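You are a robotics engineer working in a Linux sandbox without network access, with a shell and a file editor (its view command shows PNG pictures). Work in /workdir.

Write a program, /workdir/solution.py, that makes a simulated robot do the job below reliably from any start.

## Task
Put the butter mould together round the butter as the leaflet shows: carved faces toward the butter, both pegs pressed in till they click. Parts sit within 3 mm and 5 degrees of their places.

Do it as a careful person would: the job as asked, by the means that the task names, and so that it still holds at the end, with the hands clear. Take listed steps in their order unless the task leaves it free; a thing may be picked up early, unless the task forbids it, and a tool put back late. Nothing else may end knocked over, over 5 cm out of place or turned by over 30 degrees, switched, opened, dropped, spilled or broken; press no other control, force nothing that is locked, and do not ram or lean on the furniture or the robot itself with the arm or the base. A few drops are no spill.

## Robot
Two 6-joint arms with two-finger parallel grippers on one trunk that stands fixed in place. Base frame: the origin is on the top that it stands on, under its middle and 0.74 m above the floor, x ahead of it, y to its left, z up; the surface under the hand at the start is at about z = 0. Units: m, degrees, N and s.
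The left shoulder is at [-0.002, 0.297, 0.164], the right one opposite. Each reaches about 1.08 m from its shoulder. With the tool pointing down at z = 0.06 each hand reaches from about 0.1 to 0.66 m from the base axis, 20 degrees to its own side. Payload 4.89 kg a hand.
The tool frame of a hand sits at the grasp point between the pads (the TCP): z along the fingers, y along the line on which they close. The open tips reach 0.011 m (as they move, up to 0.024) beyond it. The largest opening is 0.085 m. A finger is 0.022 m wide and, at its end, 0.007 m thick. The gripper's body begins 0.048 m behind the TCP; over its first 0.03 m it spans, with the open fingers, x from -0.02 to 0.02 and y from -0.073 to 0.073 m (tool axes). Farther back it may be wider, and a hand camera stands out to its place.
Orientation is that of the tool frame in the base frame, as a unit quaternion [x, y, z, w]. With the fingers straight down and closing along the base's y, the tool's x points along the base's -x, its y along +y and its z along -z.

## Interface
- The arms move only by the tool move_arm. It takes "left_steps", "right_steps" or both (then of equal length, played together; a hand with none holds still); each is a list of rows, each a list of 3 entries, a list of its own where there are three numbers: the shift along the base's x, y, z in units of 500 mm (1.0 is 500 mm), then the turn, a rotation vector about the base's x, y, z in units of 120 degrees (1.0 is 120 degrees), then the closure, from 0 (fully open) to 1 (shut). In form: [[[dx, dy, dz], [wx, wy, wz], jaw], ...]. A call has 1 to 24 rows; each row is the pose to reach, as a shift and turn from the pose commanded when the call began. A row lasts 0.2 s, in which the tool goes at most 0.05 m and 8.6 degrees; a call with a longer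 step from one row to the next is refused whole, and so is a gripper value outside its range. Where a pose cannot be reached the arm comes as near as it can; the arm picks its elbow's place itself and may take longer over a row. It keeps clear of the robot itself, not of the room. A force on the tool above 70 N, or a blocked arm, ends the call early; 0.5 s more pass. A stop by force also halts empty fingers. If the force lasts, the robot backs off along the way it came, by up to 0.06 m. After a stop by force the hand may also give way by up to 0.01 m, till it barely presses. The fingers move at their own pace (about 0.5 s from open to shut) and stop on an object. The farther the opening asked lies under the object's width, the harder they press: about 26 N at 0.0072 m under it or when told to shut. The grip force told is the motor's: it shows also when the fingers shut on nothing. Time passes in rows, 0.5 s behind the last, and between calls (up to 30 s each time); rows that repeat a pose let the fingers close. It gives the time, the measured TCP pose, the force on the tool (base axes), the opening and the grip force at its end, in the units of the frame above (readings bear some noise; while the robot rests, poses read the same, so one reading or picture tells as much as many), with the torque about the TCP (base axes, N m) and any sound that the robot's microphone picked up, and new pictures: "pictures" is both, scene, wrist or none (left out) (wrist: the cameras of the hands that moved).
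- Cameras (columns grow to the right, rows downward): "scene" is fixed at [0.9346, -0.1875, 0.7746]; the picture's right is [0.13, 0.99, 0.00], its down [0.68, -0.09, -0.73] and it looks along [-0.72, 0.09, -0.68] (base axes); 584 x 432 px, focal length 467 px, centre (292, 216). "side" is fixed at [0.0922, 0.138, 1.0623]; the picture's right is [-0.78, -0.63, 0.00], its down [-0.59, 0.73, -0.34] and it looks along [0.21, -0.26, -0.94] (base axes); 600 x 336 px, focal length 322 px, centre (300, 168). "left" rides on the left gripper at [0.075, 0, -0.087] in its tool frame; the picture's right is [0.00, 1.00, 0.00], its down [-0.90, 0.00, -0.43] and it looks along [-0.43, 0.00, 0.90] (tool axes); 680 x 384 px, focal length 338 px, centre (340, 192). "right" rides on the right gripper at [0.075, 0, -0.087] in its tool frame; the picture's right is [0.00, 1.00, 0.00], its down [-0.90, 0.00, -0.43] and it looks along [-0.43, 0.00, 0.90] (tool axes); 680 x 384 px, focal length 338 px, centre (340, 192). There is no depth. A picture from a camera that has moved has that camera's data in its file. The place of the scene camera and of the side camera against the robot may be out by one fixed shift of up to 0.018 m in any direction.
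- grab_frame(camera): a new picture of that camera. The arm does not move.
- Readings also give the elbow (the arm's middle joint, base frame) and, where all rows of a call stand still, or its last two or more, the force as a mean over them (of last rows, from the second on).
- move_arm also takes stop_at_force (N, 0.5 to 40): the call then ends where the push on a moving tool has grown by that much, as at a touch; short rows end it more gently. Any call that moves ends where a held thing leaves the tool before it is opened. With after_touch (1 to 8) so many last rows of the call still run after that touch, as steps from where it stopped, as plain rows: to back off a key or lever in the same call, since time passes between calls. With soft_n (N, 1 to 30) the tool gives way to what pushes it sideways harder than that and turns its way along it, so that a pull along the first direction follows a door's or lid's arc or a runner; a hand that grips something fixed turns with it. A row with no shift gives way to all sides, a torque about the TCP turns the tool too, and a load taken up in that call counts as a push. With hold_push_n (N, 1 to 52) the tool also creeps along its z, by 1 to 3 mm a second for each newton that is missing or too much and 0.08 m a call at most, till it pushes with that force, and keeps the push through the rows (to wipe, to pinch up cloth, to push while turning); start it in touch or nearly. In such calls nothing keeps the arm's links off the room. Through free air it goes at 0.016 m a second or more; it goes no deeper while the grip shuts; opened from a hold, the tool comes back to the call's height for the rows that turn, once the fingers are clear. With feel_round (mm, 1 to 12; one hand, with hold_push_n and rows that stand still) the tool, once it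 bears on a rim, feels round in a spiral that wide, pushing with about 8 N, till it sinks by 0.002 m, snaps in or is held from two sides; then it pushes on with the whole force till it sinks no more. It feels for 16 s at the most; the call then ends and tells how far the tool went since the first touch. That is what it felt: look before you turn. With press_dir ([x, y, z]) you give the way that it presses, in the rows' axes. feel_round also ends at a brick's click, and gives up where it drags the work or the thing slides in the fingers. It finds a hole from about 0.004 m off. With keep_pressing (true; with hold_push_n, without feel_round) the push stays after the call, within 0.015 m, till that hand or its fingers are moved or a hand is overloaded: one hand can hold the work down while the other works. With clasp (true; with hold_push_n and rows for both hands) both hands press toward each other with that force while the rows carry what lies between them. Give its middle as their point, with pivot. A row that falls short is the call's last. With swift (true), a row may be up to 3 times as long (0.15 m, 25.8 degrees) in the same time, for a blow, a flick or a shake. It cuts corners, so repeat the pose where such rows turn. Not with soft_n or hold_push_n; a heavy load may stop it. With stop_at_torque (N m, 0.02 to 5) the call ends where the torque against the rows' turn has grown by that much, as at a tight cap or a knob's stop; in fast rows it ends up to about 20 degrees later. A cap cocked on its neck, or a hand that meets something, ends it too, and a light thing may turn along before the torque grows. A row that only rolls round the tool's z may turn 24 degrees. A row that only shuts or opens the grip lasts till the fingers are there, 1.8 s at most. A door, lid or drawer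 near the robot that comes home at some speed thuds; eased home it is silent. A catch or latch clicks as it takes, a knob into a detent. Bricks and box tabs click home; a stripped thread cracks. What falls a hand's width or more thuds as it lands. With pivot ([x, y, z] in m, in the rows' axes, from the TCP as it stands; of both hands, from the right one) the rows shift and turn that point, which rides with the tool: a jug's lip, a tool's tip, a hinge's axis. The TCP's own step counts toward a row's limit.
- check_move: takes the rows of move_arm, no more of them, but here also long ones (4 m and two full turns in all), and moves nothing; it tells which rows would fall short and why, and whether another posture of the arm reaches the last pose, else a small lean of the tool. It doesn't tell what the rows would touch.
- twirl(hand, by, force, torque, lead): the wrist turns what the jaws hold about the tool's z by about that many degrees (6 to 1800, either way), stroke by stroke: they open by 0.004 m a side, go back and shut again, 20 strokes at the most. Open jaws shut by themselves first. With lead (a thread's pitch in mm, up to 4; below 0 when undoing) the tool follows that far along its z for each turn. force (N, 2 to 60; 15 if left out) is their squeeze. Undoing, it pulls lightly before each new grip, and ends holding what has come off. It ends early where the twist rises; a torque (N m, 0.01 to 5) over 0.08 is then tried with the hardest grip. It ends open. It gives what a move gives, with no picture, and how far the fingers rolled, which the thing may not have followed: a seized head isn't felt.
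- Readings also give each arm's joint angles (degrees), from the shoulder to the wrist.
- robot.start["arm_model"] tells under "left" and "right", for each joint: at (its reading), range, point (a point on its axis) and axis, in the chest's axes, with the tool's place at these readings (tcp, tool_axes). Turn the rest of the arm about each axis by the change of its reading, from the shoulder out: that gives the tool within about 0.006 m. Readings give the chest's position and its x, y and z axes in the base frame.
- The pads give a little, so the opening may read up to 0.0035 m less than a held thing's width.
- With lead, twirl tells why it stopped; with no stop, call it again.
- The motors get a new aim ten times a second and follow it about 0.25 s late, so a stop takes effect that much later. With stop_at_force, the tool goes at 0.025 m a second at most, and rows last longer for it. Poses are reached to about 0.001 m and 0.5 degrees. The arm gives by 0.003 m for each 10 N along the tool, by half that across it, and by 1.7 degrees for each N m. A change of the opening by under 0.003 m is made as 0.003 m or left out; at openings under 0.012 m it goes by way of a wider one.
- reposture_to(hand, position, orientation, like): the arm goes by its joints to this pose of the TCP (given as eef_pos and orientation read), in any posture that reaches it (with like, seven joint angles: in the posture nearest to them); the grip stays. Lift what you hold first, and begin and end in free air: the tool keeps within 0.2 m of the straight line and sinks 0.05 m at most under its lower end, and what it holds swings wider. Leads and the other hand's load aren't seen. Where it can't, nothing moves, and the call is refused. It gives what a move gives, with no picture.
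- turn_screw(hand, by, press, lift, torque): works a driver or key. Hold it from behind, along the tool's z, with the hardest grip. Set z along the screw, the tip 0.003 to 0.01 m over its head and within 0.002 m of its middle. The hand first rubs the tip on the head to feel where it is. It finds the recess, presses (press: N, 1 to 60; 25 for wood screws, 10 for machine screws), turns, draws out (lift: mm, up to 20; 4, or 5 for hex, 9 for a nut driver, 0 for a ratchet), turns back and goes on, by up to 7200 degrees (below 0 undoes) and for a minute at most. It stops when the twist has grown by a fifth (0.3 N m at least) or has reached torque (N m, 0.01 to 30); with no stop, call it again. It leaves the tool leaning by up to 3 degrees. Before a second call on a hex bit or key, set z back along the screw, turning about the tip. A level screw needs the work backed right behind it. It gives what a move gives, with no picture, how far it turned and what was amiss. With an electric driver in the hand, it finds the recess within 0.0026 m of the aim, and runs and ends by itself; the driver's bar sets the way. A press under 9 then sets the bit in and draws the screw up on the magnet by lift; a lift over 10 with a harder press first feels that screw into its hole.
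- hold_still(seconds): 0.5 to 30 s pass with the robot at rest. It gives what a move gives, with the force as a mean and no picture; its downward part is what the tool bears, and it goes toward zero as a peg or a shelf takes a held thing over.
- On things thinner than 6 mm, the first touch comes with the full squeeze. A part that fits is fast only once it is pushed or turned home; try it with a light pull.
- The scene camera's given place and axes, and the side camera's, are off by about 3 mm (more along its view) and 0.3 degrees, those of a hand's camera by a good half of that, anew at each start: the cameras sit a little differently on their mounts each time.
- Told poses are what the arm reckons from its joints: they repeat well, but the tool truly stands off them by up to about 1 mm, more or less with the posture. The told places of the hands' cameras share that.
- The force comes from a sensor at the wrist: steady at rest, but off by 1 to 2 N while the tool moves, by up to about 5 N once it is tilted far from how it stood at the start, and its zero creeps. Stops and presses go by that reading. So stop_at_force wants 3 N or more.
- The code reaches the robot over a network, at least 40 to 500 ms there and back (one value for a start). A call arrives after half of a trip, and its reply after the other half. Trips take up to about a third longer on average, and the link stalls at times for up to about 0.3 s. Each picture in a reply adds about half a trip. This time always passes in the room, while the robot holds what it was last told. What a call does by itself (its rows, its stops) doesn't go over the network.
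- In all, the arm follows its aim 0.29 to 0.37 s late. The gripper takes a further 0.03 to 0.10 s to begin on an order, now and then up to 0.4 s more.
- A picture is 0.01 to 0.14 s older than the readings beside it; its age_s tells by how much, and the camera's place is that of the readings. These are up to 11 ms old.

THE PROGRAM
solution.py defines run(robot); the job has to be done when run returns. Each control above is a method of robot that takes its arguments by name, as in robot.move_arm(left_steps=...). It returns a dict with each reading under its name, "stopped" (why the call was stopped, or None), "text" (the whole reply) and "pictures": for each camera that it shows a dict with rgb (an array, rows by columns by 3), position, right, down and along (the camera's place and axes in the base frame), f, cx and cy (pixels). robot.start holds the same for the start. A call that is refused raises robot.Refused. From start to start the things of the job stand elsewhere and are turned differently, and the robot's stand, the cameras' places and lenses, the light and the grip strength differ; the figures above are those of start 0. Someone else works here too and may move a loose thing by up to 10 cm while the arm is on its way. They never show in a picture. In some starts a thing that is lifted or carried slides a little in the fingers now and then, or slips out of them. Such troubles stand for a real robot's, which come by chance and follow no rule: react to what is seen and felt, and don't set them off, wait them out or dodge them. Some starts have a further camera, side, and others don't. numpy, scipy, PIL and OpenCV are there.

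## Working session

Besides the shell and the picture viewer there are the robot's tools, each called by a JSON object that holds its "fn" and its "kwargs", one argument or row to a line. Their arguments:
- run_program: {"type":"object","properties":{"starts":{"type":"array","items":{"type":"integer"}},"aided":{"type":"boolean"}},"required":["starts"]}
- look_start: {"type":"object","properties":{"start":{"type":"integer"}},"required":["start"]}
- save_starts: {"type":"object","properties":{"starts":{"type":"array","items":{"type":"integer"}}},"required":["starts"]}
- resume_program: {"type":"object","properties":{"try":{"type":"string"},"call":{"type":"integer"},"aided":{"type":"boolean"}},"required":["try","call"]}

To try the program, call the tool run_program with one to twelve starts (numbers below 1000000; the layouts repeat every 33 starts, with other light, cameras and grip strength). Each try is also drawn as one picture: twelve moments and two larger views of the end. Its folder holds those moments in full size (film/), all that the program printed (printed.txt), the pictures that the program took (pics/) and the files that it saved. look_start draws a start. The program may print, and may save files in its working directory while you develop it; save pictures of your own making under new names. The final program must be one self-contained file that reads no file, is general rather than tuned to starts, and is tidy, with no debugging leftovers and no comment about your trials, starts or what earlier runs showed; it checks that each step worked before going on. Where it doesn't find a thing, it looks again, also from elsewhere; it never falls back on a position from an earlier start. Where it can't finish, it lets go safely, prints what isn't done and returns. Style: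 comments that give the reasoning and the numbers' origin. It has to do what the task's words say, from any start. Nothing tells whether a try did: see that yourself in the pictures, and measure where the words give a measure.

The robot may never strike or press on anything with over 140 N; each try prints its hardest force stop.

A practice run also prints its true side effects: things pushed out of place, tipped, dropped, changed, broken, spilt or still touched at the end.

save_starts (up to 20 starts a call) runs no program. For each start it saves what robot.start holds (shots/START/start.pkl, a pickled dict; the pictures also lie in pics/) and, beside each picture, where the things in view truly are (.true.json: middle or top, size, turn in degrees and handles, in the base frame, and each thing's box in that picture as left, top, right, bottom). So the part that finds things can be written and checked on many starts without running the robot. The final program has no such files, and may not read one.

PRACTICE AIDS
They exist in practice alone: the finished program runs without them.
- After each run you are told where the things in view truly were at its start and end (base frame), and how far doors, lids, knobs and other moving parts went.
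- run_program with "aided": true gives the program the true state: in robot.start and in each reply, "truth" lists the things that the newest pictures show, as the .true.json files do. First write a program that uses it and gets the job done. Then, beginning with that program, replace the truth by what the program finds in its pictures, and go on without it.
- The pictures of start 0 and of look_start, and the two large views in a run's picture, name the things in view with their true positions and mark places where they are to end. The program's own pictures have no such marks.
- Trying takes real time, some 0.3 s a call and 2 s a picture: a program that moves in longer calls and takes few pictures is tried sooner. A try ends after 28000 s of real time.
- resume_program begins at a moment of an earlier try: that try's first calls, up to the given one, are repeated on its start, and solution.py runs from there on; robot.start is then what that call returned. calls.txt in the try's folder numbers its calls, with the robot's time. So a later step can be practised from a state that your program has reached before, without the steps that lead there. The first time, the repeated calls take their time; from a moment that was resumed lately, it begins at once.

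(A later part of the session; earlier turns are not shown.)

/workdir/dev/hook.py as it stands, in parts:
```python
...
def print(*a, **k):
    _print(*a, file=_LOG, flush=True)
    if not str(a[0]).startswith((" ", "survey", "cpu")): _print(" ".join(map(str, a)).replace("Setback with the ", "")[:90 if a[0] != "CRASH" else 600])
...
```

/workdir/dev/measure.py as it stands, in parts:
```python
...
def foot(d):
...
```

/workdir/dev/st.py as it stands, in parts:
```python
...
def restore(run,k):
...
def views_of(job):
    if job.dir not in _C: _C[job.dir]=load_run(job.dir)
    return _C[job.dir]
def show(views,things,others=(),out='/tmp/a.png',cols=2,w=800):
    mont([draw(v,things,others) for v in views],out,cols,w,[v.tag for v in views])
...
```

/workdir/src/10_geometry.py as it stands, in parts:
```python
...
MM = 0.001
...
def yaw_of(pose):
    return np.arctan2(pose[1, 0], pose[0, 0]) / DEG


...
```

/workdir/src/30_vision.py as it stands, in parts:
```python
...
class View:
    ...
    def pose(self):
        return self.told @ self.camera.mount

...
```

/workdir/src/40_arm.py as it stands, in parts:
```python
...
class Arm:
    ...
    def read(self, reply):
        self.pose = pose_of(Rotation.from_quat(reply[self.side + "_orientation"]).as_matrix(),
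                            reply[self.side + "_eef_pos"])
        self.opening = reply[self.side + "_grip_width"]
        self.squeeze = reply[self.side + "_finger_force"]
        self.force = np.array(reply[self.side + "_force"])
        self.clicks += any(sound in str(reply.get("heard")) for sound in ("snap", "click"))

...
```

```bash
cd /workdir && cat src/10_geometry.py src/20_shapes.py
```

```text
"""Puts the butter mould together round the butter, in the order that the leaflet gives.

The hand cameras look the work area over, and a model of each part is fitted to the edges in their
pictures. One part after the other is then taken, measured in the hand against the mould, lowered
under a force guard and checked from two sides; each peg is pressed until its click is heard.
After any setback the parts are looked for afresh, and one that has fallen is taken up as it lies,
if need be by setting it down more upright and gripping it again.
"""
import itertools
from collections import Counter, namedtuple
from contextlib import suppress
from functools import cached_property, lru_cache

import cv2
import numpy as np
from scipy.spatial import ConvexHull, KDTree
from scipy.spatial.transform import Rotation

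MM = 0.001
DEG = np.pi / 180


# ------------------------------------------------------------------------------------------------
# Poses: 4 x 4 matrices, lengths in metres, angles given in degrees
# ------------------------------------------------------------------------------------------------

def pose_of(axes, origin):
    pose = np.eye(4)
    pose[:3, :3], pose[:3, 3] = axes, origin
    return pose


def shift(x=0.0, y=0.0, z=0.0):
    return pose_of(np.eye(3), (x, y, z))


def turn(x=0.0, y=0.0, z=0.0):
    """The turn by the rotation vector (x, y, z)."""
    return pose_of(cv2.Rodrigues(np.array([x, y, z], float) * DEG)[0], 0)


def inverse(pose):
    return pose_of(pose[:3, :3].T, -pose[:3, 3] @ pose[:3, :3])


def apply(pose, points):
    """The points moved by the pose, or by each of a stack of poses."""
    origin = pose[:3, 3] if pose.ndim == 2 else pose[:, None, :3, 3]
    return np.asarray(points) @ pose[..., :3, :3].swapaxes(-1, -2) + origin


def turn_of(pose):
    return Rotation.from_matrix(pose[:3, :3]).as_rotvec() / DEG


def yaw_of(pose):
    return np.arctan2(pose[1, 0], pose[0, 0]) / DEG


def angle_between(a, b):
    return np.arccos(np.clip(np.dot(a, b), -1, 1)) / DEG


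def length(vectors):
    return np.linalg.norm(vectors, axis=-1)


def unit(vectors):
    return vectors / (length(vectors)[..., None] + 1e-12)


def is_at(pose, goal, distance, angle):
    left = inverse(pose) @ goal
    return length(left[:3, 3]) <= distance and length(turn_of(left)) <= angle


# ------------------------------------------------------------------------------------------------
# Shapes. The sizes (mm, half sizes across) were measured by fitting these models to close-up
# pictures from the hand cameras. A part's origin is the middle of its underside, x runs along it
# and z points up as it sits in the mould.
# ------------------------------------------------------------------------------------------------

DARK, CHERRY, PALE, YELLOW, RED, BLUE, TABLE, BLACK = range(8)


def rectangle(half_x, half_y, z, at=(0, 0)):
    return np.array([[at[0] + i * half_x, at[1] + j * half_y, z]
                     for i, j in ((1, 1), (-1, 1), (-1, -1), (1, -1))]) * MM


def circle(radius, z, at=(0, 0), count=16):
    a = np.arange(count) * 2 * np.pi / count
    return np.c_[at[0] + radius * np.cos(a), at[1] + radius * np.sin(a), np.full(count, z)] * MM


class Shape:
    """A union of convex solids, with sample points along the edges that show in a picture."""

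    def __init__(self, name, alike=()):
        self.name = name
        self.alike = [np.eye(4), *alike]    # the turns that leave it as it was
        self.solids, self.colours, self.hulls = [], [], []
        self.edge_points, self.edge_ways, self.edge_radii = [], [], []

    def add_solid(self, corners, colour):
        planes = ConvexHull(corners).equations
        self.solids.append(planes[np.unique(planes.round(5), axis=0, return_index=True)[1]])
        self.colours.append(colour)
        self.hulls.append(corners)

    def add_line(self, a, b, radius=0):
        """An edge, or with radius the axis of a round surface."""
        count = max(5, int(length(b - a) / (4 * MM))) if length(b - a) > 5 * MM else 0
        for k in range(1, count):
            self.edge_points.append(a + (b - a) * k / count)
            self.edge_ways.append(unit(b - a))
            self.edge_radii.append(radius * MM)

    def add_circle(self, radius, z, at=(0, 0)):
        ring = circle(radius, z, at, max(12, int(1.6 * radius)))
        self.edge_points += list(ring)
        self.edge_ways += list(unit(np.roll(ring, 1, 0) - np.roll(ring, -1, 0)))
        self.edge_radii += [0] * len(ring)

    def add_outlines(self, rings, radius=0):
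        for k in range(4):
            for ring in rings:
                self.add_line(ring[k - 1], ring[k], radius)
            for low, high in zip(rings, rings[1:]):
                self.add_line(low[k], high[k], radius)

    def add_box(self, levels, colour, at=(0, 0)):
        """A box with chamfers, given as (half x, half y, z) from the bottom up."""
        rings = [rectangle(*level) + np.array([*at, 0]) * MM for level in levels]
        self.add_solid(np.vstack(rings), colour)
        self.add_outlines(rings)

    def add_frame(self, outside, levels, colour):
        """Four mitred walls; levels gives the opening as in add_box."""
        inner = [rectangle(*level) for level in levels]
        outer = [rectangle(*outside, levels[k][2]) for k in (0, -1)]
        for k in range(4):
            self.add_solid(np.vstack([ring[[k - 1, k]] for ring in inner + outer]), colour)
        self.add_outlines(inner)
        self.add_outlines(outer)

    def add_turned(self, levels, colour, at=(0, 0)):
        """A round piece, given as (radius, z) from the bottom up."""
        self.add_solid(np.vstack([circle(*level, at) for level in levels]), colour)
        for level in levels:
            self.add_circle(*level, at)
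        for (radius, low), (other, high) in zip(levels, levels[1:]):
            if radius == other:
                self.add_line(np.array([*at, low]) * MM, np.array([*at, high]) * MM, radius)

    def add_rounded_box(self, half_x, half_y, heights, radius, colour):
        rings = [rectangle(half_x - radius, half_y - radius, z) for z in np.add(heights, (radius, -radius))]
        ball = unit(np.array(list(itertools.product((-1, 0, 1), repeat=3)))) * radius * MM
        self.add_solid((np.vstack(rings)[:, None] + ball).reshape(-1, 3), colour)
        self.add_outlines(rings, radius)

    @cached_property
    def corners(self):
        return np.vstack(self.hulls)

    @cached_property
    def middle(self):
        return (self.corners.min(0) + self.corners.max(0)) / 2

    @cached_property
    def reach(self):
        return length(self.corners - self.middle).max()

    @cached_property
    def cloud(self):
        """Evenly spread points in and round the shape, their distance to it and its colour there."""
        low, high = self.corners.min(0) - 14 * MM, self.corners.max(0) + 14 * MM
        steps = np.arange(30000)[:, None] / 1.22074408 ** np.arange(1, 4)    # the R3 sequence
        points = low + (high - low) * (steps % 1)
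        each = self.distances(points)
        return points, each.min(0), np.array(self.colours)[each.argmin(0)]

    @cached_property
    def skin(self):
        """Evenly spread points on the surface, with their normals and colours."""
        close = abs(self.cloud[1] - 1.5 * MM) < 1.5 * MM
        points, distance, colours = (each[close] for each in self.cloud)
        normals = unit(np.stack([self.distances(points + 0.001 * MM * axis).min(0) - distance
                                 for axis in np.eye(3)], 1))
        points = points - distance[:, None] * normals
        on_it = abs(self.distances(points).min(0)) < 0.1 * MM
        return points[on_it], normals[on_it], colours[on_it]

    @cached_property
    def feelers(self):
        """The points by which it is tested for contact: corners, sharp edges and some of the skin."""
        sharp = [point for point, radius in zip(self.edge_points, self.edge_radii) if not radius]
        return np.vstack([self.corners, self.skin[0][:400], *sharp])

    def distances(self, points):
        """From each solid, negative inside; too small off a corner, which errs on the safe side."""
        return np.array([(points @ s[:, :3].T + s[:, 3]).max(1) for s in self.solids])

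    def edges(self, eye):
        """Edge points and their directions, with the round pieces' outlines as seen from eye."""
        points, ways = np.array(self.edge_points), np.array(self.edge_ways)
        radii = np.array(self.edge_radii)[:, None]
        aside = np.cross(ways, eye - points)
        near = np.minimum(1, radii / (length(aside)[:, None] + 1e-9))
        points = points + radii * near * np.cross(unit(aside), ways)
        aside, rounded = radii * np.sqrt(1 - near ** 2) * unit(aside), radii[:, 0] > 0
        return np.vstack([points + aside, (points - aside)[rounded]]), np.vstack([ways, ways[rounded]])

    def cast(self, eye, rays):
        """For each unit ray: distance to the first hit (inf if none), its colour and its normal."""
        depth = np.full(len(rays), np.inf)
        colour, normal = np.full(len(rays), -1), np.zeros((len(rays), 3))
        near = np.flatnonzero(length(np.cross(rays, self.middle - eye)) < self.reach)
        for planes, tint in zip(self.solids, self.colours) if len(near) else ():
            slope = rays[near] @ planes[:, :3].T + 1e-12
            # Solids are shrunk by 0.05 mm, or they would hide their own edges.
            cut = -(planes[:, :3] @ eye + planes[:, 3] + 0.05 * MM) / slope
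            entries = np.where(slope < 0, cut, -np.inf)
            enter, leave = entries.max(1), np.where(slope > 0, cut, np.inf).min(1)
            hit = (enter > 0) & (enter < leave) & (enter < depth[near])
            depth[near[hit]], colour[near[hit]] = enter[hit], tint
            normal[near[hit]] = planes[entries[hit].argmax(1), :3]
        return depth, colour, normal


HALF_TURN = turn(z=180)
EAR = 78            # mm from the mould's middle to a peg's axis
BOARD_TOP = 12 * MM


def make_foot():
    foot = Shape("foot", [HALF_TURN])
    foot.add_box([(97.6, 59.6, 0.3), (97.6, 59.6, 11.7)], DARK)
    foot.add_frame((63, 53), [(48.7, 38.7, 11.7), (48.7, 38.7, 28), (50.7, 40.7, 30)], DARK)
    foot.add_frame((50, 40), [(38, 28, 11.7), (38, 28, 16), (40, 30, 18)], DARK)
    for at in ((EAR, 0), (-EAR, 0)):
        foot.add_turned([(13, 11.7), (13, 30)], DARK, at)
        foot.add_circle(7.3, 30, at)
    return foot


def make_block():
    block = Shape("rosette block", [HALF_TURN])
    block.add_box([(37.3, 27.3, 0.3), (37.3, 27.3, 29.7)], PALE)
    return block


@lru_cache(maxsize=None)
def make_butter(x=1.0, y=1.0, z=1.0):
    """The pat, squeezed to these shares of its size."""
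    over = shift(z=46 * MM) @ turn(x=180)
    butter = Shape("butter", [HALF_TURN, over, over @ HALF_TURN])
    butter.add_rounded_box(35.7 * x, 25.5 * y, (23 - 23 * z, 23 + 23 * z), 5, YELLOW)
    return butter


def make_side(name, half, half_at_top, ledge):
    """The carved face is at -y; the chamfer and the ledge for the hoop are on the other face."""
    side = Shape(name)
    side.add_box([(half, 5, 0), (half, 5, 87), (half_at_top, 3.7, 90, (0, -1.3))], PALE)
    side.add_box([(ledge, 3, 50.2), (ledge, 3, 59.8)], CHERRY, (0, 7.8))
    return side


def make_rails(half):
    rails = Shape("rails")
    for y in (10, -10):
        rails.add_box([(half, 3.9, 0), (half, 3.9, 10)], PALE, (0, y))
    return rails


def make_hoop():
    over = shift(z=16 * MM) @ turn(x=180)
    hoop = Shape("hoop", [HALF_TURN, over, over @ HALF_TURN])
    hoop.add_frame((63, 53), [(51, 41, 0), (49, 39, 2), (49, 39, 14), (51, 41, 16)], CHERRY)
    for sign in (1, -1):
        hoop.add_turned([(14, 0), (14, 16)], CHERRY, (sign * EAR, 0))
        hoop.add_box([(4.5, 10, 0), (4.5, 10, 16)], CHERRY, (sign * 66, 0))
        for z in (0, 16):
            hoop.add_circle(7.4, z, (sign * EAR, 0))
    return hoop


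def make_peg():
    peg = Shape("peg", [turn(z=angle) for angle in range(30, 360, 30)])
    peg.add_turned([(4, 0), (5, 2), (5, 84)], PALE)
    peg.add_turned([(9, 84), (10.9, 86), (10.9, 100), (7, 104)], RED)
    return peg


def make_cup():
    cup = Shape("cup")
    cup.add_turned([(13, 0), (13, 24)], PALE)
    return cup


def make_plunger():
    plunger = Shape("plunger", [HALF_TURN])
    plunger.add_solid(np.vstack([circle(18, 0), circle(18, 2)]), CHERRY)       # its carving
    plunger.add_box([(36.8, 26.8, 2), (36.8, 26.8, 10.8)], CHERRY)
    plunger.add_turned([(9, 10.8), (9, 41)], CHERRY)
    plunger.add_turned([(10, 41), (15, 45), (15, 58), (10, 63)], CHERRY)
    return plunger


def make_board():
    board = Shape("board", [HALF_TURN])
    board.add_box([(160, 340, 0), (160, 340, BOARD_TOP / MM)], BLUE)
    return board


def make_top():
    top = Shape("top")
    top.add_box([(600, 700, -80), (600, 700, 0)], TABLE)
    return top


def make_surroundings():
    """The top, and the room that is left to the leaflet and whatever else is beyond the board."""
    surroundings = make_top()
    surroundings.add_box([(205, 400, 0, (395, 0)), (110, 400, 280, (490, 0))], BLACK)
    return surroundings


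BOARD, TOP, SURROUNDINGS = make_board(), make_top(), make_surroundings()
FOOT, BLOCK, BUTTER = make_foot(), make_block(), make_butter()
WIDE, NARROW = make_side("wide side", 48, 46, 35.8), make_side("narrow side", 27.5, 27.5, 15.3)
HOOP, PEG, PLUNGER = make_hoop(), make_peg(), make_plunger()
HOLDERS = {WIDE: make_rails(40), NARROW: make_rails(24), PEG: make_cup()}


def tip_reach(opening):
    """How far the finger tips stand beyond the TCP: they swing on an arc, from 11 to 24 mm."""
    return np.sqrt(0.057 ** 2 - (opening / 2 - 0.0062) ** 2) - 0.033


def make_fingers(opening, margin=0.0):
    """Both fingers with their outer links in the tool's frame, grown by margin (mm)."""
    fingers, pad, tip = Shape("hand"), opening / 2 / MM, tip_reach(opening) / MM
    for sign in (1, -1):
        for levels in ([(11, 0, 7, tip + margin), (11, 0, 14, tip - 22), (11, 0, 17, tip - 38)],
                       [(13, 6, 17, tip - 28), (20, 5, 28, tip - 42), (20, 5, 36, tip - 60)]):
            fingers.add_solid(np.vstack([
                rectangle(half + margin, (out - inner) / 2 + margin, z,
                          (0, sign * (pad + (out + inner) / 2)))
                for half, inner, out, z in levels]), BLACK)
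    return fingers


@lru_cache(maxsize=None)
def make_hand(opening):
    """The fingers and, with some 8 mm to spare, the gripper's body, the last link and the camera."""
    hand = make_fingers(opening)
    hand.add_box([(26, 45 + opening / 2 / MM, -85), (22, 38 + opening / 2 / MM, -48)], BLACK)
    hand.add_turned([(50, -305), (50, -120), (40, -78)], BLACK)
    hand.add_box([(38, 24, -135), (38, 24, -74)], BLACK, (68, 0))
    return hand


def make_wrist():
    """The two links before the last one: x along the fifth axis, y toward the arm's plane."""
    wrist = Shape("wrist")
    wrist.add_box([(55, 125, -50), (55, 125, 50)], BLACK, (-105, 75))
    return wrist


WRIST = make_wrist()


class Thing:
    """A shape at a pose in the base frame."""

    def __init__(self, shape, pose):
        self.shape, self.pose = shape, pose

    @property
    def middle(self):
        return apply(self.pose, self.shape.middle)

    @property
    def corners(self):
        return apply(self.pose, self.shape.corners)

    @property
    def feelers(self):
        return apply(self.pose, self.shape.feelers)

    def distance(self, points):
        return self.shape.distances(apply(inverse(self.pose), points)).min(0)


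def gap(things, others):
    """The least distance between the two groups, up to 20 mm; negative where they overlap."""
    least = 20 * MM
    for thing, other in itertools.product(things, others):
        if thing.distance([other.middle])[0] - other.shape.reach < least:
            least = min(least, thing.distance(other.feelers).min(), other.distance(thing.corners).min())
    return least


def cast(things, eye, rays):
    """For each unit ray: distance, index of the thing hit (-1 if none), colour and normal."""
    depth, index = np.full(len(rays), np.inf), np.full(len(rays), -1)
    colour, normal = np.full(len(rays), -1), np.zeros((len(rays), 3))
    for k, thing in enumerate(things):
        axes = thing.pose[:3, :3]
        d, c, n = thing.shape.cast((eye - thing.pose[:3, 3]) @ axes, rays @ axes)
        hit = d < depth
        depth[hit], index[hit], colour[hit], normal[hit] = d[hit], k, c[hit], n[hit] @ axes.T
    return depth, index, colour, normal
```

```bash
cd /workdir && cat src/50_scene.py
```

```text
# ------------------------------------------------------------------------------------------------
# The leaflet's steps, and what is known to stand where
# ------------------------------------------------------------------------------------------------

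# seat: the part's place in the foot's frame. way: (outward, up) in mm from there; the first point
# leaves 15 mm for a part that has slid in the fingers, the second is just clear of the mould.
# shut_in_by: the step after which the part can neither move nor be seen well.
Step = namedtuple("Step", "shape seat way shut_in_by")
STEPS = [
    Step(BLOCK, shift(z=12 * MM), [(0, 33), (0, 22)], 1),
    Step(BUTTER, shift(z=42 * MM), [(0, 18), (0, 6)], 5),
    # Sides keep away from the butter until they are below it. The wide ones go against the rim,
    # because the narrow ones have only 1 mm of play between them.
    *(Step(WIDE, turn(z=yaw) @ shift(0, 33.6 * MM, 18 * MM), [(20, 27), (8, 18), (-0.8, 16), (-0.8, 5)], 6)
      for yaw in (0, 180)),
    *(Step(NARROW, turn(z=yaw) @ shift(0, 43.2 * MM, 18 * MM), [(1.5, 105), (1.5, 94), (1.5, 22), (-0.4, 16)], 6)
      for yaw in (90, -90)),
    Step(HOOP, shift(z=78 * MM), [(0, 48), (0, 36)], 7),
    Step(PEG, shift(EAR * MM, 0, 13 * MM), [(0, 96), (0, 85)], 8),
    Step(PEG, shift(-EAR * MM, 0, 13 * MM), [(0, 96), (0, 85)], 9),
    Step(PLUNGER, shift(z=88 * MM), [(0, 35), (0, 24)], None)]
# The task allows 3 mm and 5 degrees; the rest is left for the error of measuring.
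SEAT_SHIFT, SEAT_TURN = 2.5 * MM, 3.5
# Parts with a colour of their own come first, large pale ones before those that fit inside them.
SEARCH_ORDER = (HOOP, PLUNGER, BUTTER, PEG, PEG, WIDE, WIDE, NARROW, NARROW, BLOCK)
# A right pose has a quality of 0.7 to 0.95, and down to 0.4 where little of the thing shows. A wrong
# one has about 0.2, and up to 0.5 if it is the best of a whole search.
PASSABLE, CREDIBLE, CONVINCING = 0.35, 0.52, 0.72


@lru_cache(maxsize=None)
def make_mould(steps):
    """The foot with the parts of these steps as one shape; not the butter, which has more play."""
    mould = make_foot()
    for shape, seat, *_ in (STEPS[k] for k in steps if STEPS[k].shape is not BUTTER):
        for hull, colour in zip(shape.hulls, shape.colours):
            mould.add_solid(apply(seat, hull), colour)
        mould.edge_points += list(apply(seat, shape.edge_points))
        mould.edge_ways += list(shape.edge_ways @ seat[:3, :3].T)
        mould.edge_radii += shape.edge_radii
    return mould


def look_alikes(part):
    """The part turned over in every way that leaves its outline nearly the same."""
    points, distance, _ = part.shape.cloud
    centre, size = points[distance < 0].mean(0), np.ptp(part.shape.corners, axis=0)
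    return [Thing(part.shape, part.pose @ pose_of(axes, centre) @ shift(*-centre))
            for axes in Rotation.create_group("O").as_matrix()
            if np.allclose(abs(axes) @ size, size, rtol=0.15)]


def turned_right(part, views, others):
    """The part's pose, with the turns settled that its edges leave open."""
    if part.shape is PEG:       # rolled so that its x lies level, for the fingers to close along
        return part.pose @ turn(z=np.arctan2(-part.pose[2, 0], part.pose[2, 1]) / DEG)
    if part.shape is not BLOCK:
        return part.pose

    def carving(pose):
        # A ring of 13 mm passes the rosette's eight petals, which are darker by 0.5 in log blue.
        ring, votes = apply(pose, circle(13, 30)), 0.0
        for view in views:
            pixels, facing = view.project(ring), unit(view.eye - ring[0]) @ pose[:3, 2]
            light = np.log(sample(view.tones, pixels)[:, 2])
            contrast = np.median(light[1::2] - light[::2])
            hidden = cast(others, view.eye, view.rays(pixels))[0] < length(ring - view.eye)
            if view.shows(pixels).all() and not hidden.any():
                votes += max(0, facing - 0.25) * (contrast - 0.15)
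        return votes

    return max(part.pose, part.pose @ shift(z=30 * MM) @ turn(x=180), key=carving)


class Scene:
    def __init__(self):
        self.board = self.foot = None
        self.holders, self.loose = [], []
        self.seated = {}                        # number of the step: its part
        self.random = np.random.default_rng(0)

    def things(self, *but):
        every = [self.foot, *self.seated.values(), *self.loose, *self.holders]
        return [thing for thing in every if thing and thing not in but]

    def obstacles(self, *but):
        # The top is bare for 30 mm beyond the board, and at least as far as a fallen part lies.
        farthest = max(apply(inverse(self.board.pose), thing.corners)[:, 0].max() for thing in self.things())
        surroundings = Thing(SURROUNDINGS, self.board.pose @ shift(max(0, farthest - 0.18)))
        return self.things(*but) + [self.board, surroundings]

    def missing(self):
        known = Counter(thing.shape for thing in self.things())
        return list((Counter(SEARCH_ORDER) - known).elements())

    def seat(self, number):
        return self.foot.pose @ STEPS[number].seat

    def move_mould(self, pose):
        self.foot.pose = pose
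        for number, part in self.seated.items():
            part.pose = self.seat(number)

    def mould(self):
        return Thing(make_mould(tuple(sorted(self.seated))), standing(self.foot.pose))

    def align(self, views, *held):
        """Finds the mould near its last place (the foot slides at a touch); false if it isn't there."""
        within = [part for part in self.seated.values() if part.shape is not BUTTER]
        others = self.things(self.foot, *within) + list(held)
        near, far = (fit(self.mould(), views, others, (3, 3, 0.3, 0.05, 0.05, 1.5), spans)
                     for spans in ((4, 4, 3, 2), (16, 10, 6, 4, 3, 2)))
        # A wide search may take one of the many parallel edges for the next, so it must do better.
        seen = far if far.edge_share > near.edge_share + 0.05 else near
        if seen.edge_share < (PASSABLE if held else CREDIBLE):
            return False
        self.move_mould(seen.pose)
        return True

    def find_mould(self, views):
        known = self.things(self.foot, *self.seated.values())
        found = self.search(FOOT, views, known, WORK_AREA)
        # The bar is lower here: the cameras are yet to be calibrated, or parts hide the foot.
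        if not found or found.edge_share < PASSABLE:
            raise Setback("the mould's foot is not to be seen")
        self.foot = self.foot or found
        self.move_mould(max((found.pose @ same for same in FOOT.alike),
                            key=lambda pose: pose[:3, 0] @ self.foot.pose[:3, 0]))

    def search(self, shape, views, known, area):
        """The best sighting of such a part among what is not yet known, if there is any."""
        def upright(guess):
            holder = [Thing(HOLDERS[shape], guess.pose)] if shape in HOLDERS and not self.board else []
            return fit(guess, views, known + holder, LEVEL if shape in (FOOT, *HOLDERS) else ANYHOW, spans)

        def overlap(seen):
            return -gap([seen], known + [self.board, Thing(TOP, self.board.pose)]) if self.board else 0

        def merit(seen):
            # Looks alone don't tell where a ledge is that faces down, but it can't be in the board.
            return seen.quality - 0.02 * max(0, overlap(seen) / MM - 1)

        spans = (12, 10, 6, 4, 3)
        found = sorted(map(upright, propose_upright(shape, views, known, area)), key=merit)[-1:]
        found += [upright(Thing(shape, best.pose @ turn(z=yaw))) for best in found for yaw in (-10, 10)]
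        if self.board and shape is not FOOT:
            relief = Relief([self.mould(), self.board], -3 * MM)
            found += [fit(guess, views, known, ANYHOW, spans)
                      for guess in propose_tumbled(shape, views, known, area, relief, self.random)]
            found += [fit(guess, views, known, ANYHOW, spans)
                      for best in sorted(found, key=merit)[-1:] for guess in look_alikes(best)]
        # A few edge points also fit a drawing on the leaflet. A peg in its cup or in the mould
        # overlaps by 4 mm, as the models have no holes; much more than that cannot be.
        return max((each for each in found if each.seen > 30 and overlap(each) < 10 * MM),
                   key=merit, default=None)

    def find_missing(self, views, areas=(WORK_AREA,)):
        for shape in self.missing():
            found = (self.search(shape, views, self.things(), area) for area in areas)
            part = max(filter(None, found), key=lambda seen: seen.quality, default=None)
            if part and part.quality > CREDIBLE:
                part.pose = turned_right(part, views, self.things())
                self.loose.append(part)
                if shape in HOLDERS and not self.board:
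                    self.holders.append(Thing(HOLDERS[shape], part.pose))
        self.sort_in()

    def confirm(self, part, views):
        """Whether the part is about where it was thought to be; corrects its pose."""
        others = self.things(part)
        old = Sighting(part.shape, part.pose, views, others)
        if old.seen < 20:
            return True
        new = fit(part, views, others, (3, 3, 1, 3, 3, 5), (16, 10, 6, 4, 3))
        if new.edge_share > old.edge_share + 0.08:
            part.pose = new.pose
        part.pose = turned_right(part, views, others)
        stayed = is_near(part, old.pose, SEAT_SHIFT, SEAT_TURN)
        return max(old.edge_share, new.edge_share) > CREDIBLE if stayed else new.quality > CONVINCING

    def review(self, views, point, radius):
        """Checks the parts round point that may have moved, and forgets those that are gone."""
        for part in [part for k, part in self.seated.items() if STEPS[k].shut_in_by not in self.seated]:
            self.unseat(part)
        self.loose = [part for part in self.loose
                      if length(part.middle[:2] - point[:2]) > radius or self.confirm(part, views)]
        self.sort_in()

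    def sort_in(self):
        """Counts the parts that are in their places as seated."""
        for (number, step), part in itertools.product(enumerate(STEPS), list(self.loose)):
            if part.shape is step.shape and is_near(part, self.seat(number), SEAT_SHIFT, SEAT_TURN):
                self.loose.remove(part)
                self.seated[number] = part
        self.move_mould(self.foot.pose)

    def in_the_way(self, part, number):
        """The uppermost loose or later part that lies on this one or over its place, if any does."""
        points = np.vstack([part.feelers, apply(self.seat(number), part.shape.feelers)])
        points[:, 2] = np.maximum(0, points[:, 2])       # the bare top covers nothing
        others = self.loose + [other for later, other in self.seated.items() if later > number]
        return max((other for other in others
                    if other is not part and Relief([other], -3 * MM).depth(points) > 5 * MM),
                   key=lambda other: other.middle[2], default=None)

    def unseat(self, part):
        self.seated = {number: other for number, other in self.seated.items() if other is not part}
        self.loose = [other for other in self.loose if other is not part] + [part]

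    def ground(self, part):
        """Takes out the cameras' error in height for a part that lies on the board or the top."""
        points = part.feelers
        on_board = self.board.distance(points * [1, 1, 0] + [0, 0, BOARD_TOP / 2]) < -2 * MM
        sunk = (on_board * BOARD_TOP - points[:, 2]).max()
        if -1.5 * MM < sunk < 4 * MM:
            part.pose = shift(z=sunk) @ part.pose

    def free_spots(self, *but):
        """The three roomiest places on the board, away from its far edge and from the arms' bases."""
        x, y = np.mgrid[-0.09:0.061:0.01, -0.27:0.271:0.01].reshape(2, -1)
        points = apply(self.board.pose, np.c_[x, y, np.full(len(x), BOARD_TOP)])
        taken = np.vstack([thing.feelers[:, :2] for thing in self.things(*but)])
        room, spots = KDTree(taken).query(points[:, :2])[0] - 0.1 * abs(y), []
        for _ in range(3):
            spots.append(points[room.argmax()])
            room[length(points - spots[-1]) < 0.12] = -1
        return spots
```

```bash
cd /workdir && cat src/40_arm.py && cat dev/st.py dev/drops.py dev/l.sh
```

```text
# ------------------------------------------------------------------------------------------------
# Moving
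# ------------------------------------------------------------------------------------------------

FULL_OPENING = 85 * MM
CAMERA = (0.075, 0, -0.087)         # in the tool's frame
DOWN = turn(y=180)                  # the fingers straight down, closing along y
ROW_SHIFT, ROW_TURN = 20 * MM, 7.0  # an easy pace: a row may go 50 mm and 8.6 degrees
# From arm_model: the wrist's middle lies this far behind the TCP, beyond the fourth axis and off
# the arm's plane; upper arm and forearm together are 0.817 m, less what keeps the elbow bent.
WRIST_BACK, WRIST_OUT, WRIST_ASIDE, STRETCH = 0.242, 0.100, 0.134, 0.78


class Setback(Exception):
    """Something did not go as meant; things have to be looked at afresh."""


def at_height(pose, z):
    return shift(z=z - pose[2, 3]) @ pose


def yaw_and_lean(pose):
    """Splits a tool's turn into turn(z=yaw) @ turn(*lean) @ DOWN."""
    _, _, z, w = Rotation.from_matrix((pose @ DOWN)[:3, :3]).as_quat()
    yaw = 2 * np.arctan2(z, w) / DEG
    return yaw, turn_of(turn(z=-yaw) @ pose @ DOWN)


def straight(start, goal, stride=ROW_SHIFT):
    way, turned = goal[:3, 3] - start[:3, 3], turn_of(inverse(start) @ goal)
    count = int(max(length(way), length(turned) / ROW_TURN * ROW_SHIFT) / stride) + 1
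    return [shift(*way * k / count) @ start @ turn(*turned * k / count) for k in range(1, count + 1)]


def through(stops, stride):
    return [pose for leg in zip(stops, stops[1:]) for pose in straight(*leg, stride)]


class Relief:
    """The height of things over the work area, spread sideways by margin (shrunk, if negative)."""
    CELL, CORNER, SIZE = 3 * MM, np.array([-0.05, -0.8]), (280, 480)

    def __init__(self, things, margin):
        self.ground = np.indices(self.SIZE).T * self.CELL + self.CORNER
        eye = np.array([0.3, 0.0, 100.0])       # so high that its rays are as good as vertical
        rays = unit(np.pad(self.ground.reshape(-1, 2), ((0, 0), (0, 1))) - eye)
        heights = np.maximum(0, eye[2] + cast(things, eye, rays)[0] * rays[:, 2])
        disc = cv2.getStructuringElement(cv2.MORPH_ELLIPSE, (2 * round(abs(margin) / self.CELL) + 1,) * 2)
        spread = cv2.dilate if margin > 0 else cv2.erode
        self.heights = spread(np.float32(heights).reshape(self.ground.shape[:2]), disc)

    def depth(self, points):
        """How far the deepest of these points lies under it; for a stack of such sets, of each."""
        cells = np.rint((points[..., :2] - self.CORNER) / self.CELL).astype(int)
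        cells = np.clip(cells, 0, np.subtract(self.SIZE, 1))
        return (self.heights[cells[..., 1], cells[..., 0]] - points[..., 2]).max(-1)


class Arm:
    """One arm with its gripper and camera."""

    def __init__(self, robot, side):
        self.robot, self.side = robot, side
        self.sign = 1 if side == "left" else -1
        first_joint = robot.start["arm_model"][side]["point"][0]
        self.shoulder = np.add(robot.start["chest position"], [*first_joint[:2], 0])
        self.camera = Camera()
        self.jaw, self.clicks = 0.0, 0
        self.read(robot.start)

    def read(self, reply):
        self.pose = pose_of(Rotation.from_quat(reply[self.side + "_orientation"]).as_matrix(),
                            reply[self.side + "_eef_pos"])
        self.opening = reply[self.side + "_grip_width"]
        self.squeeze = reply[self.side + "_finger_force"]
        self.force = np.array(reply[self.side + "_force"])
        self.clicks += any(sound in str(reply.get("heard")) for sound in ("snap", "click"))

    def look(self):
        picture = self.robot.grab_frame(camera=self.side)["pictures"][self.side]
        return View(picture, self.camera, self.pose, self.opening)

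    def radius(self, points):
        return length(points[..., :2] - self.shoulder[:2])

    def wrist(self, poses):
        """For one pose or many: the bearing of the arm's plane, the last joint's twist, WRIST's pose."""
        middle = poses[..., :3, 3] - WRIST_BACK * poses[..., :3, 2]
        x, y, _ = (middle - self.shoulder).T
        bearing = np.arctan2(y, x) + self.sign * np.arcsin(np.minimum(1, WRIST_ASIDE / np.hypot(x, y)))
        normal = np.stack([-np.sin(bearing), np.cos(bearing), 0 * bearing], -1)
        outward, inward = unit(np.cross(poses[..., :3, 2], normal)), self.sign * normal
        twist = np.arctan2(*(-(outward * poses[..., :3, k]).sum(-1) for k in (1, 0)))
        frames = poses.copy()
        frames[..., :3, :] = np.stack([outward, inward, np.cross(outward, inward), middle], -1)
        return bearing / DEG, twist / DEG, frames

    def strain(self, poses):
        """How awkward each pose is: least with the tool upright at half reach, inf beyond the limits."""
        _, twist, frames = self.wrist(poses)
        stretch = length(frames[:, :3] @ [-WRIST_OUT, WRIST_ASIDE, 0, 1] - self.shoulder)
        lean, radius = angle_between(poses[:, :3, 2], [0, 0, -1]), self.radius(poses[:, :3, 3])
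        possible = (lean < 62) & (abs(twist) < 163) & (0.2 < stretch) & (stretch < STRETCH)
        # The wrist has to stay ahead of the trunk and away from the other arm's shoulder.
        possible &= (frames[:, 0, 3] > 0.08) & (self.radius(frames[:, :2, 3] * [1, -1]) > 0.2)
        strain = (lean / 25) ** 2 + (lean / 48) ** 6 + abs(twist) / 900 + 3 * abs(radius - 0.5)
        return np.where(possible, strain, np.inf)

    def body(self, pose, opening):
        return [Thing(make_hand(round(opening, 3)), pose), Thing(WRIST, self.wrist(pose)[2])]

    def across(self, start, goal):
        """A straight line, ends included, with the wrist turning the way that its stops allow."""
        ends = []
        for pose in (start, goal):
            (yaw, lean), (bearing, twist, _) = yaw_and_lean(pose), self.wrist(pose)
            ends.append(np.r_[pose[:3, 3], yaw + 360 * round((bearing + twist - yaw) / 360), lean])
        change = ends[1] - ends[0]
        count = max(length(change[:3]) / ROW_SHIFT, (abs(change[3]) + length(change[4:])) / ROW_TURN)
        return [shift(*at[:3]) @ turn(z=at[3]) @ turn(*at[4:]) @ DOWN
                for at in np.linspace(*ends, int(count) + 2)]

    def lift(self, pose, relief, load=None):
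        """How far the tool must rise from pose to pass the relief; load is a thing in its frame.

        A load is kept low, as a careful person keeps it, and the empty hand goes well clear.
        """
        points = [thing.feelers for thing in self.body(pose, FULL_OPENING / 2)]
        points.append(apply(pose, load.feelers if load else make_hand(FULL_OPENING).corners))
        return relief.depth(np.vstack(points)) + (15 if load else 30) * MM

    def route(self, start, goal, relief, load=None):
        """Straight up, over the relief in one hump with ramps to either side, and straight down."""
        poses = self.across(start, goal)
        needed = [pose[2, 3] + self.lift(pose, relief, load) for pose in poses]
        needed[0], needed[-1] = max(needed[0], start[2, 3]), max(needed[-1], goal[2, 3])
        one_hump = np.minimum(np.maximum.accumulate(needed), np.maximum.accumulate(needed[::-1])[::-1])
        rows = np.arange(len(poses))
        poses = [at_height(pose, (one_hump - ROW_SHIFT * abs(rows - k)).max())
                 for k, pose in enumerate(poses)]
        return straight(start, poses[0], 10 * MM) + poses[1:] + straight(poses[-1], goal, 10 * MM)

    def steps(self, poses):
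        # Rows count from the pose last commanded. In free air that is the pose read, but for a
        # small error that every move then takes back.
        rows, before = [], np.zeros(3)
        for pose in poses:
            turned = turn_of(pose @ inverse(self.pose))
            if length(turned - before) > 180:       # it has passed half a turn
                turned -= 360 * unit(turned)
            rows.append([((pose[:3, 3] - self.pose[:3, 3]) / 0.5).tolist(), (turned / 120).tolist(), self.jaw])
            before = turned
        return {self.side + "_steps": rows}

    def reaches(self, *legs):
        """Whether the arm can follow these lists of poses, by the 24 rows that a check takes."""
        every = sum(map(len, legs)) // (24 - len(legs)) + 1
        poses = [pose for leg in legs for pose in leg[::-every][::-1]]
        try:
            return "fall short" not in self.robot.check_move(**self.steps(poses))["text"]
        except self.robot.Refused:
            return False

    def play(self, poses, **options):
        """Goes through the poses; gives the reason if that was stopped."""
        for k in range(0, len(poses), 24):
            if not is_at(self.pose, poses[k], 48 * MM, 8.4):
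                raise Setback("the arm fell short")
            try:
                reply = self.robot.move_arm(**self.steps(poses[k:k + 24]), **options)
            except self.robot.Refused as refusal:
                raise Setback(str(refusal)) from refusal
            self.read(reply)
            if reply["stopped"]:
                return reply["stopped"]
        return None

    def follow(self, poses, **options):
        """Goes through the poses, where nothing should be in the way."""
        stopped = self.play(poses, **options)
        if stopped or not is_at(self.pose, poses[-1], 12 * MM, 5):
            raise Setback(stopped or "the arm fell short")

    def move(self, goal, stride=ROW_SHIFT, **options):
        self.follow(straight(self.pose, goal, stride), **options)

    def settle(self, goal):
        """Moves to goal and takes out the millimetre by which a single move may miss it."""
        for _ in range(3):
            if not is_at(self.pose, goal, 0.3 * MM, 0.15):
                self.move(goal, 10 * MM)

    def swing(self, bearings):
        """Goes round its base by these bearings, high enough to pass the leaflet (0.27 m)."""
        poses = straight(self.pose, at_height(self.pose, max(self.pose[2, 3], 0.21)))
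        for bearing in bearings:
            goal = shift(*self.shoulder[:2]) @ turn(z=bearing) @ shift(0.38, 0, 0.34) @ DOWN
            poses += self.across(poses[-1], goal)[1:]
        self.follow(poses)

    def ask_opening(self, opening):
        """Sets the opening that the next move brings along."""
        self.jaw = float(np.clip(1 - opening / FULL_OPENING, 0, 1))

    def open_to(self, opening):
        self.ask_opening(opening)
        if self.play([self.pose] * 2):      # a stop halts the fingers half-way
            self.play([self.pose] * 2)
# offline: job,V = restore('017_start7', 38)
import sys,time; _argv=sys.argv; sys.argv=['x']
exec(open('/workdir/dev/fits.py').read()); sys.argv=_argv
np.set_printoptions(precision=1,suppress=True,linewidth=170)
_C={}
def restore(run,k):
    run=sorted(glob.glob('/workdir/runs/'+run))[-1]
    class R: start=pickle.load(open('/workdir/shots/0/start.pkl','rb'))
    job=Job(R); s=pickle.load(open(run+'/states.pkl','rb'))[k]; sc=job.scene
    sc.board=Thing(BOARD,s['board']); sc.foot=Thing(FOOT,s['foot'])
    sc.holders=[Thing(HOLDERS[SH[n]],p) for n,p in s['holders']]; sc.loose=[Thing(SH[n],p) for n,p in s['loose']]
    sc.seated={k:Thing(STEPS[k].shape,sc.seat(k)) for k in s['seated']}; job.clicked=s['clicked']; job.unchecked=s['unchecked']
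    for a,(g,m) in zip(job.arms,s['cams']): a.camera.gain,a.camera.mount=g,m
    job.shot=s['shot']; job.dir=run
    return job
def views_of(job):
    if job.dir not in _C: _C[job.dir]=load_run(job.dir)
    return _C[job.dir]
def show(views,things,others=(),out='/tmp/a.png',cols=2,w=800):
    mont([draw(v,things,others) for v in views],out,cols,w,[v.tag for v in views])
def plan(job,part,number,n=2):
    t=time.time(); step=STEPS[number]; seats=[Goal(step.seat,s,step.way,True) for s in step.shape.alike]; pl=Planner(job.scene,job.arms,part,seats,0)
    for i,goals in enumerate(pl.stages()):
        ms=sorted([m for a in job.arms for m in pl.moves(a,part.pose,goals,8)],key=lambda m:m.cost)
        for m in ms[:n]:
            end=job.tool_at(m.goal,inverse(m.grip),(0,0))
            print(f"  stage {i} ({len(goals)}) {m.arm.side} cost {m.cost:.1f} w{m.width/MM:.0f}/{m.opening/MM:.0f} tip", apply(m.grip,(0,0,tip_reach(m.width)))/MM, f"lean {angle_between((part.pose @ m.path[0])[:3,2],(0,0,-1)):.0f}>{angle_between(end[:3,2],(0,0,-1)):.0f}",m.goal.stance[2,:3],'SCOOP'*(len(m.path)>1),f'{time.time()-t:.0f}s')
        if ms: return ms
    print('  none',f'{time.time()-t:.0f}s')
    sl=list(pl.slides()); print('  slides',len(sl),f'{time.time()-t:.0f}s')
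    for arm,tools in itertools.islice(pl.pushes(),1):
        end=tools[-1]@inverse(tools[0])@part.pose; print('  push',arm.side,apply(end,part.shape.middle)/MM,round(yaw_of(end)),pl.gets_on(end),f'{time.time()-t:.0f}s'); part.pose=end
# test fixture: lets go of parts in mid-carry
_DROP = {0: .5, 1: .3, 2: 1, 3: 1, 4: 1, 5: 1, 6: .7, 7: 1, 8: .7, 9: .8}
_RNG = [None]; _SKIP = set()
@_wrap(Job, "__init__")
def _(old, self, robot):
    global _JOB
    old(self, robot); _JOB = self; _RNG[0] = np.random.default_rng(int(np.sum(robot.start["pictures"]["scene"]["rgb"])))
@_wrap(Arm, "follow")
def _(old, self, poses, **k):
    if _sys._getframe(2).f_code.co_name in ("put", "carry") and _RNG[0].random() < _DROP.pop(_JOB.open_steps()[0], 0):
        n = int(_RNG[0].choice([i + 1 for i, p in enumerate(poses) if length((p - poses[0])[:2, 3]) > 5 * MM] or [1])); print("  DROP",  _JOB.hold.load.shape.name, n, len(poses), poses[n - 1][:3, 3] / MM)
        if n > 4: old(self, poses[:n - 4])
        part = (poses + poses[-1:])[max(0, n - 4):n + 1]; rows = self.steps(part)
        self.ask_opening(_JOB.hold.width + 16 * MM); list(rows.values())[0][-1][2] = self.jaw
        self.read(self.robot.move_arm(**rows)); raise Setback("DROP")
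    old(self, poses, **k)
@_wrap(Job, "open_steps")
def _(old, self): return [k for k in old(self) if k not in _SKIP]
@_wrap(Job, "work")
def _(old, self):
    global MOVES_A_STEP
    MOVES_A_STEP = 9
    while True:
        old(self)
        if not self.open_steps() or self.hold: break
        k = self.open_steps()[0]; _SKIP.add(k); print("GIVE UP", k)
        if k < 2: break
        if k < 7: _SKIP.update((6, 7, 8))
    _SKIP.clear()
_print0 = print
def print(*a, **k):
    _print0(*(("  " + a[0],) + a[1:] if str(a[0]).startswith("Setback") else a), **k)
#!/bin/sh
# short log: l.sh RUN_startN
grep -v "^       \|state\|^survey\|: DROP\|lowered.*\] $" /workdir/runs/$1/log.txt | sed -E 's/ +/ /g; s/ side//g; s/rosette //g; s/Setback with the [a-z]+:/!!/; s/ t [0-9.]+$//; s/ cpu[0-9]$//; s/\. / /g; s/\.\]/]/g; s/\[ /[/g; s/; the commanded pose is now the measured one//' | grep -v "PLAN.*lean [0-5]>0 seat" | cut -c1-${2:-140}
```

```bash
cd /workdir && cat > /tmp/t1.py <<'E'
exec(open('/workdir/dev/st.py').read())
job=restore('023_start22',48)
sc=job.scene
print(sc.foot.pose[:3,3]/MM, yaw_of(sc.foot.pose), sorted(sc.seated))
for p in sc.loose: print(p.shape.name,p.pose[:3,3]/MM,p.pose[:3,2]*100)
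for p in sc.holders: print(p.shape.name,p.pose[:3,3]/MM)
V=views_of(job); print(type(V),job.shot)
vs=[v for v in V if v is not None][job.shot-4:job.shot] if isinstance(V,list) else [V[k] for k in range(job.shot-4,job.shot)]
show(vs,sc.loose)
E
timeout 550 python /tmp/t1.py
```

```text
[ 362.  -135.7   12.1] -89.82806786453405 [0, 1, 2, 3, 4, 5, 6, 7]
plunger [173.4 -23.8  12.1] [  0.1  -0.  100. ]
peg [ 327.2 -239.6   18.1] [ 99.  -12.4   6.3]
cup [ 339.4 -415.2   11.9]
cup [ 339.1 -315.4   11.8]
rails [444.5  64.8  12.2]
rails [359.2 125.2  12.2]
rails [ 444.4 -414.9   12.2]
rails [ 444.2 -315.    12.2]
<class 'tuple'> 178Traceback (most recent call last):
  File "/tmp/t1.py", line 8, in <module>
    vs=[v for v in V if v is not None][job.shot-4:job.shot] if isinstance(V,list) else [V[k] for k in range(job.shot-4,job.shot)]
                                                                                        ~^^^
IndexError: tuple index out of range
```

```bash
cd /workdir && cat dev/fits.py | head -60; cat dev/hook.py
```

```text
# fits.py RUN out cols width view_idx...   draws the fits made with these views
exec(open('/workdir/dev/common.py').read())
def load_run(run):
    S=pickle.load(open(run+'/shots.pkl','rb')); V=[]
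    for v in S:
        c=Camera(); last=[u for u in S if u['side']==v['side']][-1]; c.mount=last['mount']; c.gain=last['gain']
        tool=np.eye(4); tool[:3,:3]=v['tR']; tool[:3,3]=v['tp']
        w=View(v,c,tool,v['w']); w.tag=v['tag']; w.side=v['side']; w.truth=v['truth']; V.append(w)
    for side in ('left','right'):
        vs=[v for v in V if v.side==side]
        if (vs[0].camera.gain==1).all():
            vs[0].camera.balance(vs[:5])
            for v in vs: v.camera=vs[0].camera
    return V,pickle.load(open(run+'/fits.pkl','rb'))
SH={s.name:s for s in (BOARD,FOOT,BLOCK,BUTTER,WIDE,NARROW,HOOP,PEG,PLUNGER,*HOLDERS.values())}
if __name__=='__main__' and len(sys.argv)>4:
    run=sorted(glob.glob('/workdir/runs/'+sys.argv[1]+'*'))[-1]; V,F=load_run(run); ims=[]
    for k in map(int,sys.argv[5:]):
        fs=[f for f in F if f[4][-1]==k]
        th=[Thing(SH[f[1]],f[3]) for f in fs]
        ot=[Thing(SH[n],p) for n,p in fs[0][5] if n in SH and not any(n==f[1] and np.allclose(p,f[2],atol=.004) for f in fs)] if fs else []
        ims.append(draw(V[k],th,ot))
    mont(ims,sys.argv[2],int(sys.argv[3]),int(sys.argv[4]),[f'{k} {V[int(k)].tag}' for k in sys.argv[5:]])


# ---- dev hook ----
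import pickle as _pk, traceback as _tb, sys as _sys, time as _time
np.set_printoptions(precision=1, suppress=True, linewidth=200)
_SHOTS = []; _FITS = []; _STATES = []; _N = [0]
_LOG = open("log.txt", "w")
_print = print
def print(*a, **k):
    _print(*a, file=_LOG, flush=True)
    if not str(a[0]).startswith((" ", "survey", "cpu")): _print(" ".join(map(str, a)).replace("Setback with the ", "")[:90 if a[0] != "CRASH" else 600])
def _wrap(cls, name):
    def deco(f):
        old = getattr(cls, name)
        setattr(cls, name, lambda self, *a, **k: f(old, self, *a, **k))
    return deco
def _look(self):
    rep = self.robot.grab_frame(camera=self.side)
    pic = dict(rep["pictures"][self.side])
    v = View(pic, self.camera, self.pose, self.opening)
    pic.update(tag=_sys._getframe(1).f_code.co_name, side=self.side, tp=self.pose[:3, 3].copy(), tR=self.pose[:3, :3].copy(), w=self.opening, truth=rep.get("truth"), mount=self.camera.mount, gain=self.camera.gain)
    v.index = len(_SHOTS); v.truth = rep.get("truth"); _SHOTS.append(pic)
    return v
Arm.look = _look
_fit = fit
def fit(thing, views, others, slack, *a, **k):
    r = _fit(thing, views, others, slack, *a, **k)
    f = _sys._getframe(1)
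    while f.f_code.co_name.startswith("<") or f.f_code.co_name == "upright": f = f.f_back
    who = f.f_code.co_name
    if who == "align": _A.append((thing, r, views, others))
    if who not in ("search", "measure", "align"): _note(who, thing, r, views, others)
    if who == "measure": _M.append((r, views, others))
    return r
_M = []; _A = []
@_wrap(Scene, "align")
def _(old, self, *a):
    _A.clear(); r = old(self, *a); _note("align", *_A[int(_A[1][1].edge_share > _A[0][1].edge_share + .05)]); return r
def _note(who, thing, r, views, others):
    d = inverse(thing.pose @ shift(*thing.shape.middle)) @ r.pose @ shift(*thing.shape.middle)
    print(f"       {who} {thing.shape.name} v{views[0].index}-{views[-1].index} e{r.edge_share:.2f} c{r.colour_share:.2f} n{r.seen:.0f} moved", d[:3, 3] / MM, turn_of(d))
    _FITS.append((who, thing.shape.name, thing.pose.copy(), r.pose.copy(), [v.index for v in views], [(o.shape.name, o.pose.copy()) for o in others]))
@_wrap(Job, "measure")
def _(old, self, goal):
    _M.clear(); before = Thing(self.hold.load.shape, self.arm.pose @ self.hold.load.pose)
    try: old(self, goal)
    finally:
        if _M:
            best = max(_M, key=lambda m: m[0].edge_share); _note("measure", before, *best)
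@_wrap(Scene, "search")
def _(old, self, shape, views, known, area):
    t = _time.process_time(); r = old(self, shape, views, known, area)
    if self.board:
        if r: _note("search", r, r, views, known); print("   found", shape.name, r.middle / MM, "up", r.pose[2, :3] * 10, "yaw", round(yaw_of(r.pose)), f"q{r.quality:.2f} cpu{_time.process_time()-t:.0f}")
        else: print("   found no", shape.name)
    return r
def _state(self):
    s = self.scene; d = lambda t: (t.shape.name, t.pose.copy())
    return dict(board=s.board.pose, foot=s.foot.pose, holders=[(k.name, t.pose) for t in s.holders for k in HOLDERS if HOLDERS[k] is t.shape], loose=[d(t) for t in s.loose], seated=list(s.seated), clicked=set(self.clicked), unchecked=self.unchecked, arm=self.arm.side, cams=[(a.camera.gain, a.camera.mount) for a in self.arms], shot=len(_SHOTS), time=self.arm.reply["time"])
@_wrap(Job, "survey")
def _(old, self):
    old(self)
    print("survey", " ".join(f"{t.shape.name[:4]}{getattr(t,'quality',0):.2f}" for t in [self.scene.foot, self.scene.board] + self.scene.loose), self.scene.board.middle / MM, *[a.camera.mount[:3, 3] / MM for a in self.arms])
@_wrap(Job, "take_stock")
def _(old, self, after):
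    if self.scene.board: _STATES.append(_state(self)); print("   state", len(_STATES) - 1, "t", self.arm.reply["time"], "shot", len(_SHOTS))
    old(self, after)
@_wrap(Job, "choose")
def _(old, self, planner):
    part = planner.part; _STATES.append(_state(self)); t = _time.process_time(); r = old(self, planner)
    if not r: print(f"  NOPLAN s{len(_STATES)-1} {part.shape.name} cpu{_time.process_time()-t:.0f}")
    if r:
        m = r[0]; end = self.tool_at(m.goal, inverse(m.grip), (0, 0))
        print(f"  PLAN s{len(_STATES)-1} {part.shape.name} {m.arm.side} cost {m.cost:.1f} w{m.width/MM:.0f}/{m.opening/MM:.0f} tip", apply(m.grip, (0, 0, tip_reach(m.width))) / MM, f"lean {angle_between((part.pose @ m.path[0])[:3, 2], (0, 0, -1)):.0f}>{angle_between(end[:3, 2], (0, 0, -1)):.0f}", "SCOOP" * (len(m.path) > 1), "seat" if m.goal.in_mould else f"rest {end[:2, 3] / MM} up {m.goal.stance[2, :3]}", f"cpu{_time.process_time()-t:.0f}", "t", self.arm.reply["time"])
    return r
@_wrap(Job, "push")
def _(old, self, planner):
    t = _time.process_time(); old(self, planner); print("  PUSH", planner.part not in self.scene.loose, self.arm.pose[:3, 3] / MM, f"cpu{_time.process_time()-t:.0f}")
@_wrap(Job, "lower")
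def _(old, self, poses):
    r = old(self, poses); print(f"     lowered {r/MM:.1f}", self.arm.force, "BLOCKED" * int(r > 3.5 * MM)); return r
@_wrap(Arm, "open_to")
def _(old, self, w):
    old(self, w); print(f"       grip {w/MM:.1f} -> {self.opening/MM:.1f} F{self.squeeze}", self.force)
@_wrap(Arm, "read")
def _(old, self, reply):
    old(self, reply); self.reply = reply
    x = {k: str(v)[-60:] for k, v in reply.items() if v and k in ("stopped", "heard") and "as much as was asked" not in str(v)}
    if x: print("     REPLY", self.side, x, self.pose[:3, 3] / MM, self.force, round(self.opening / MM, 1), 't', reply['time'])
class _Robot:
    def __init__(self, robot): self._r = robot
    def __getattr__(self, name): return getattr(self._r, name)
    def check_move(self, **k):
        try: r = self._r.check_move(**k)
        except self._r.Refused as e: print("       check REFUSED", str(e)[:200]); raise
        if "fall short" in r["text"]: print("       check", len(list(k.values())[0]), r["text"][:170].replace("hand would fall short", "").replace("(1 is at the shoulder)", ""))
        return r
#EXTRA
_run = run
def run(robot):
    try:
        _run(_Robot(robot))
    except Exception:
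        print('CRASH', _tb.format_exc()[-500:]); print(' ', _tb.format_exc())
    _pk.dump(_SHOTS, open("shots.pkl", "wb")); _pk.dump(_FITS, open("fits.pkl", "wb")); _pk.dump(_STATES, open("states.pkl", "wb"))
    print("cpu", round(_time.process_time()))
```

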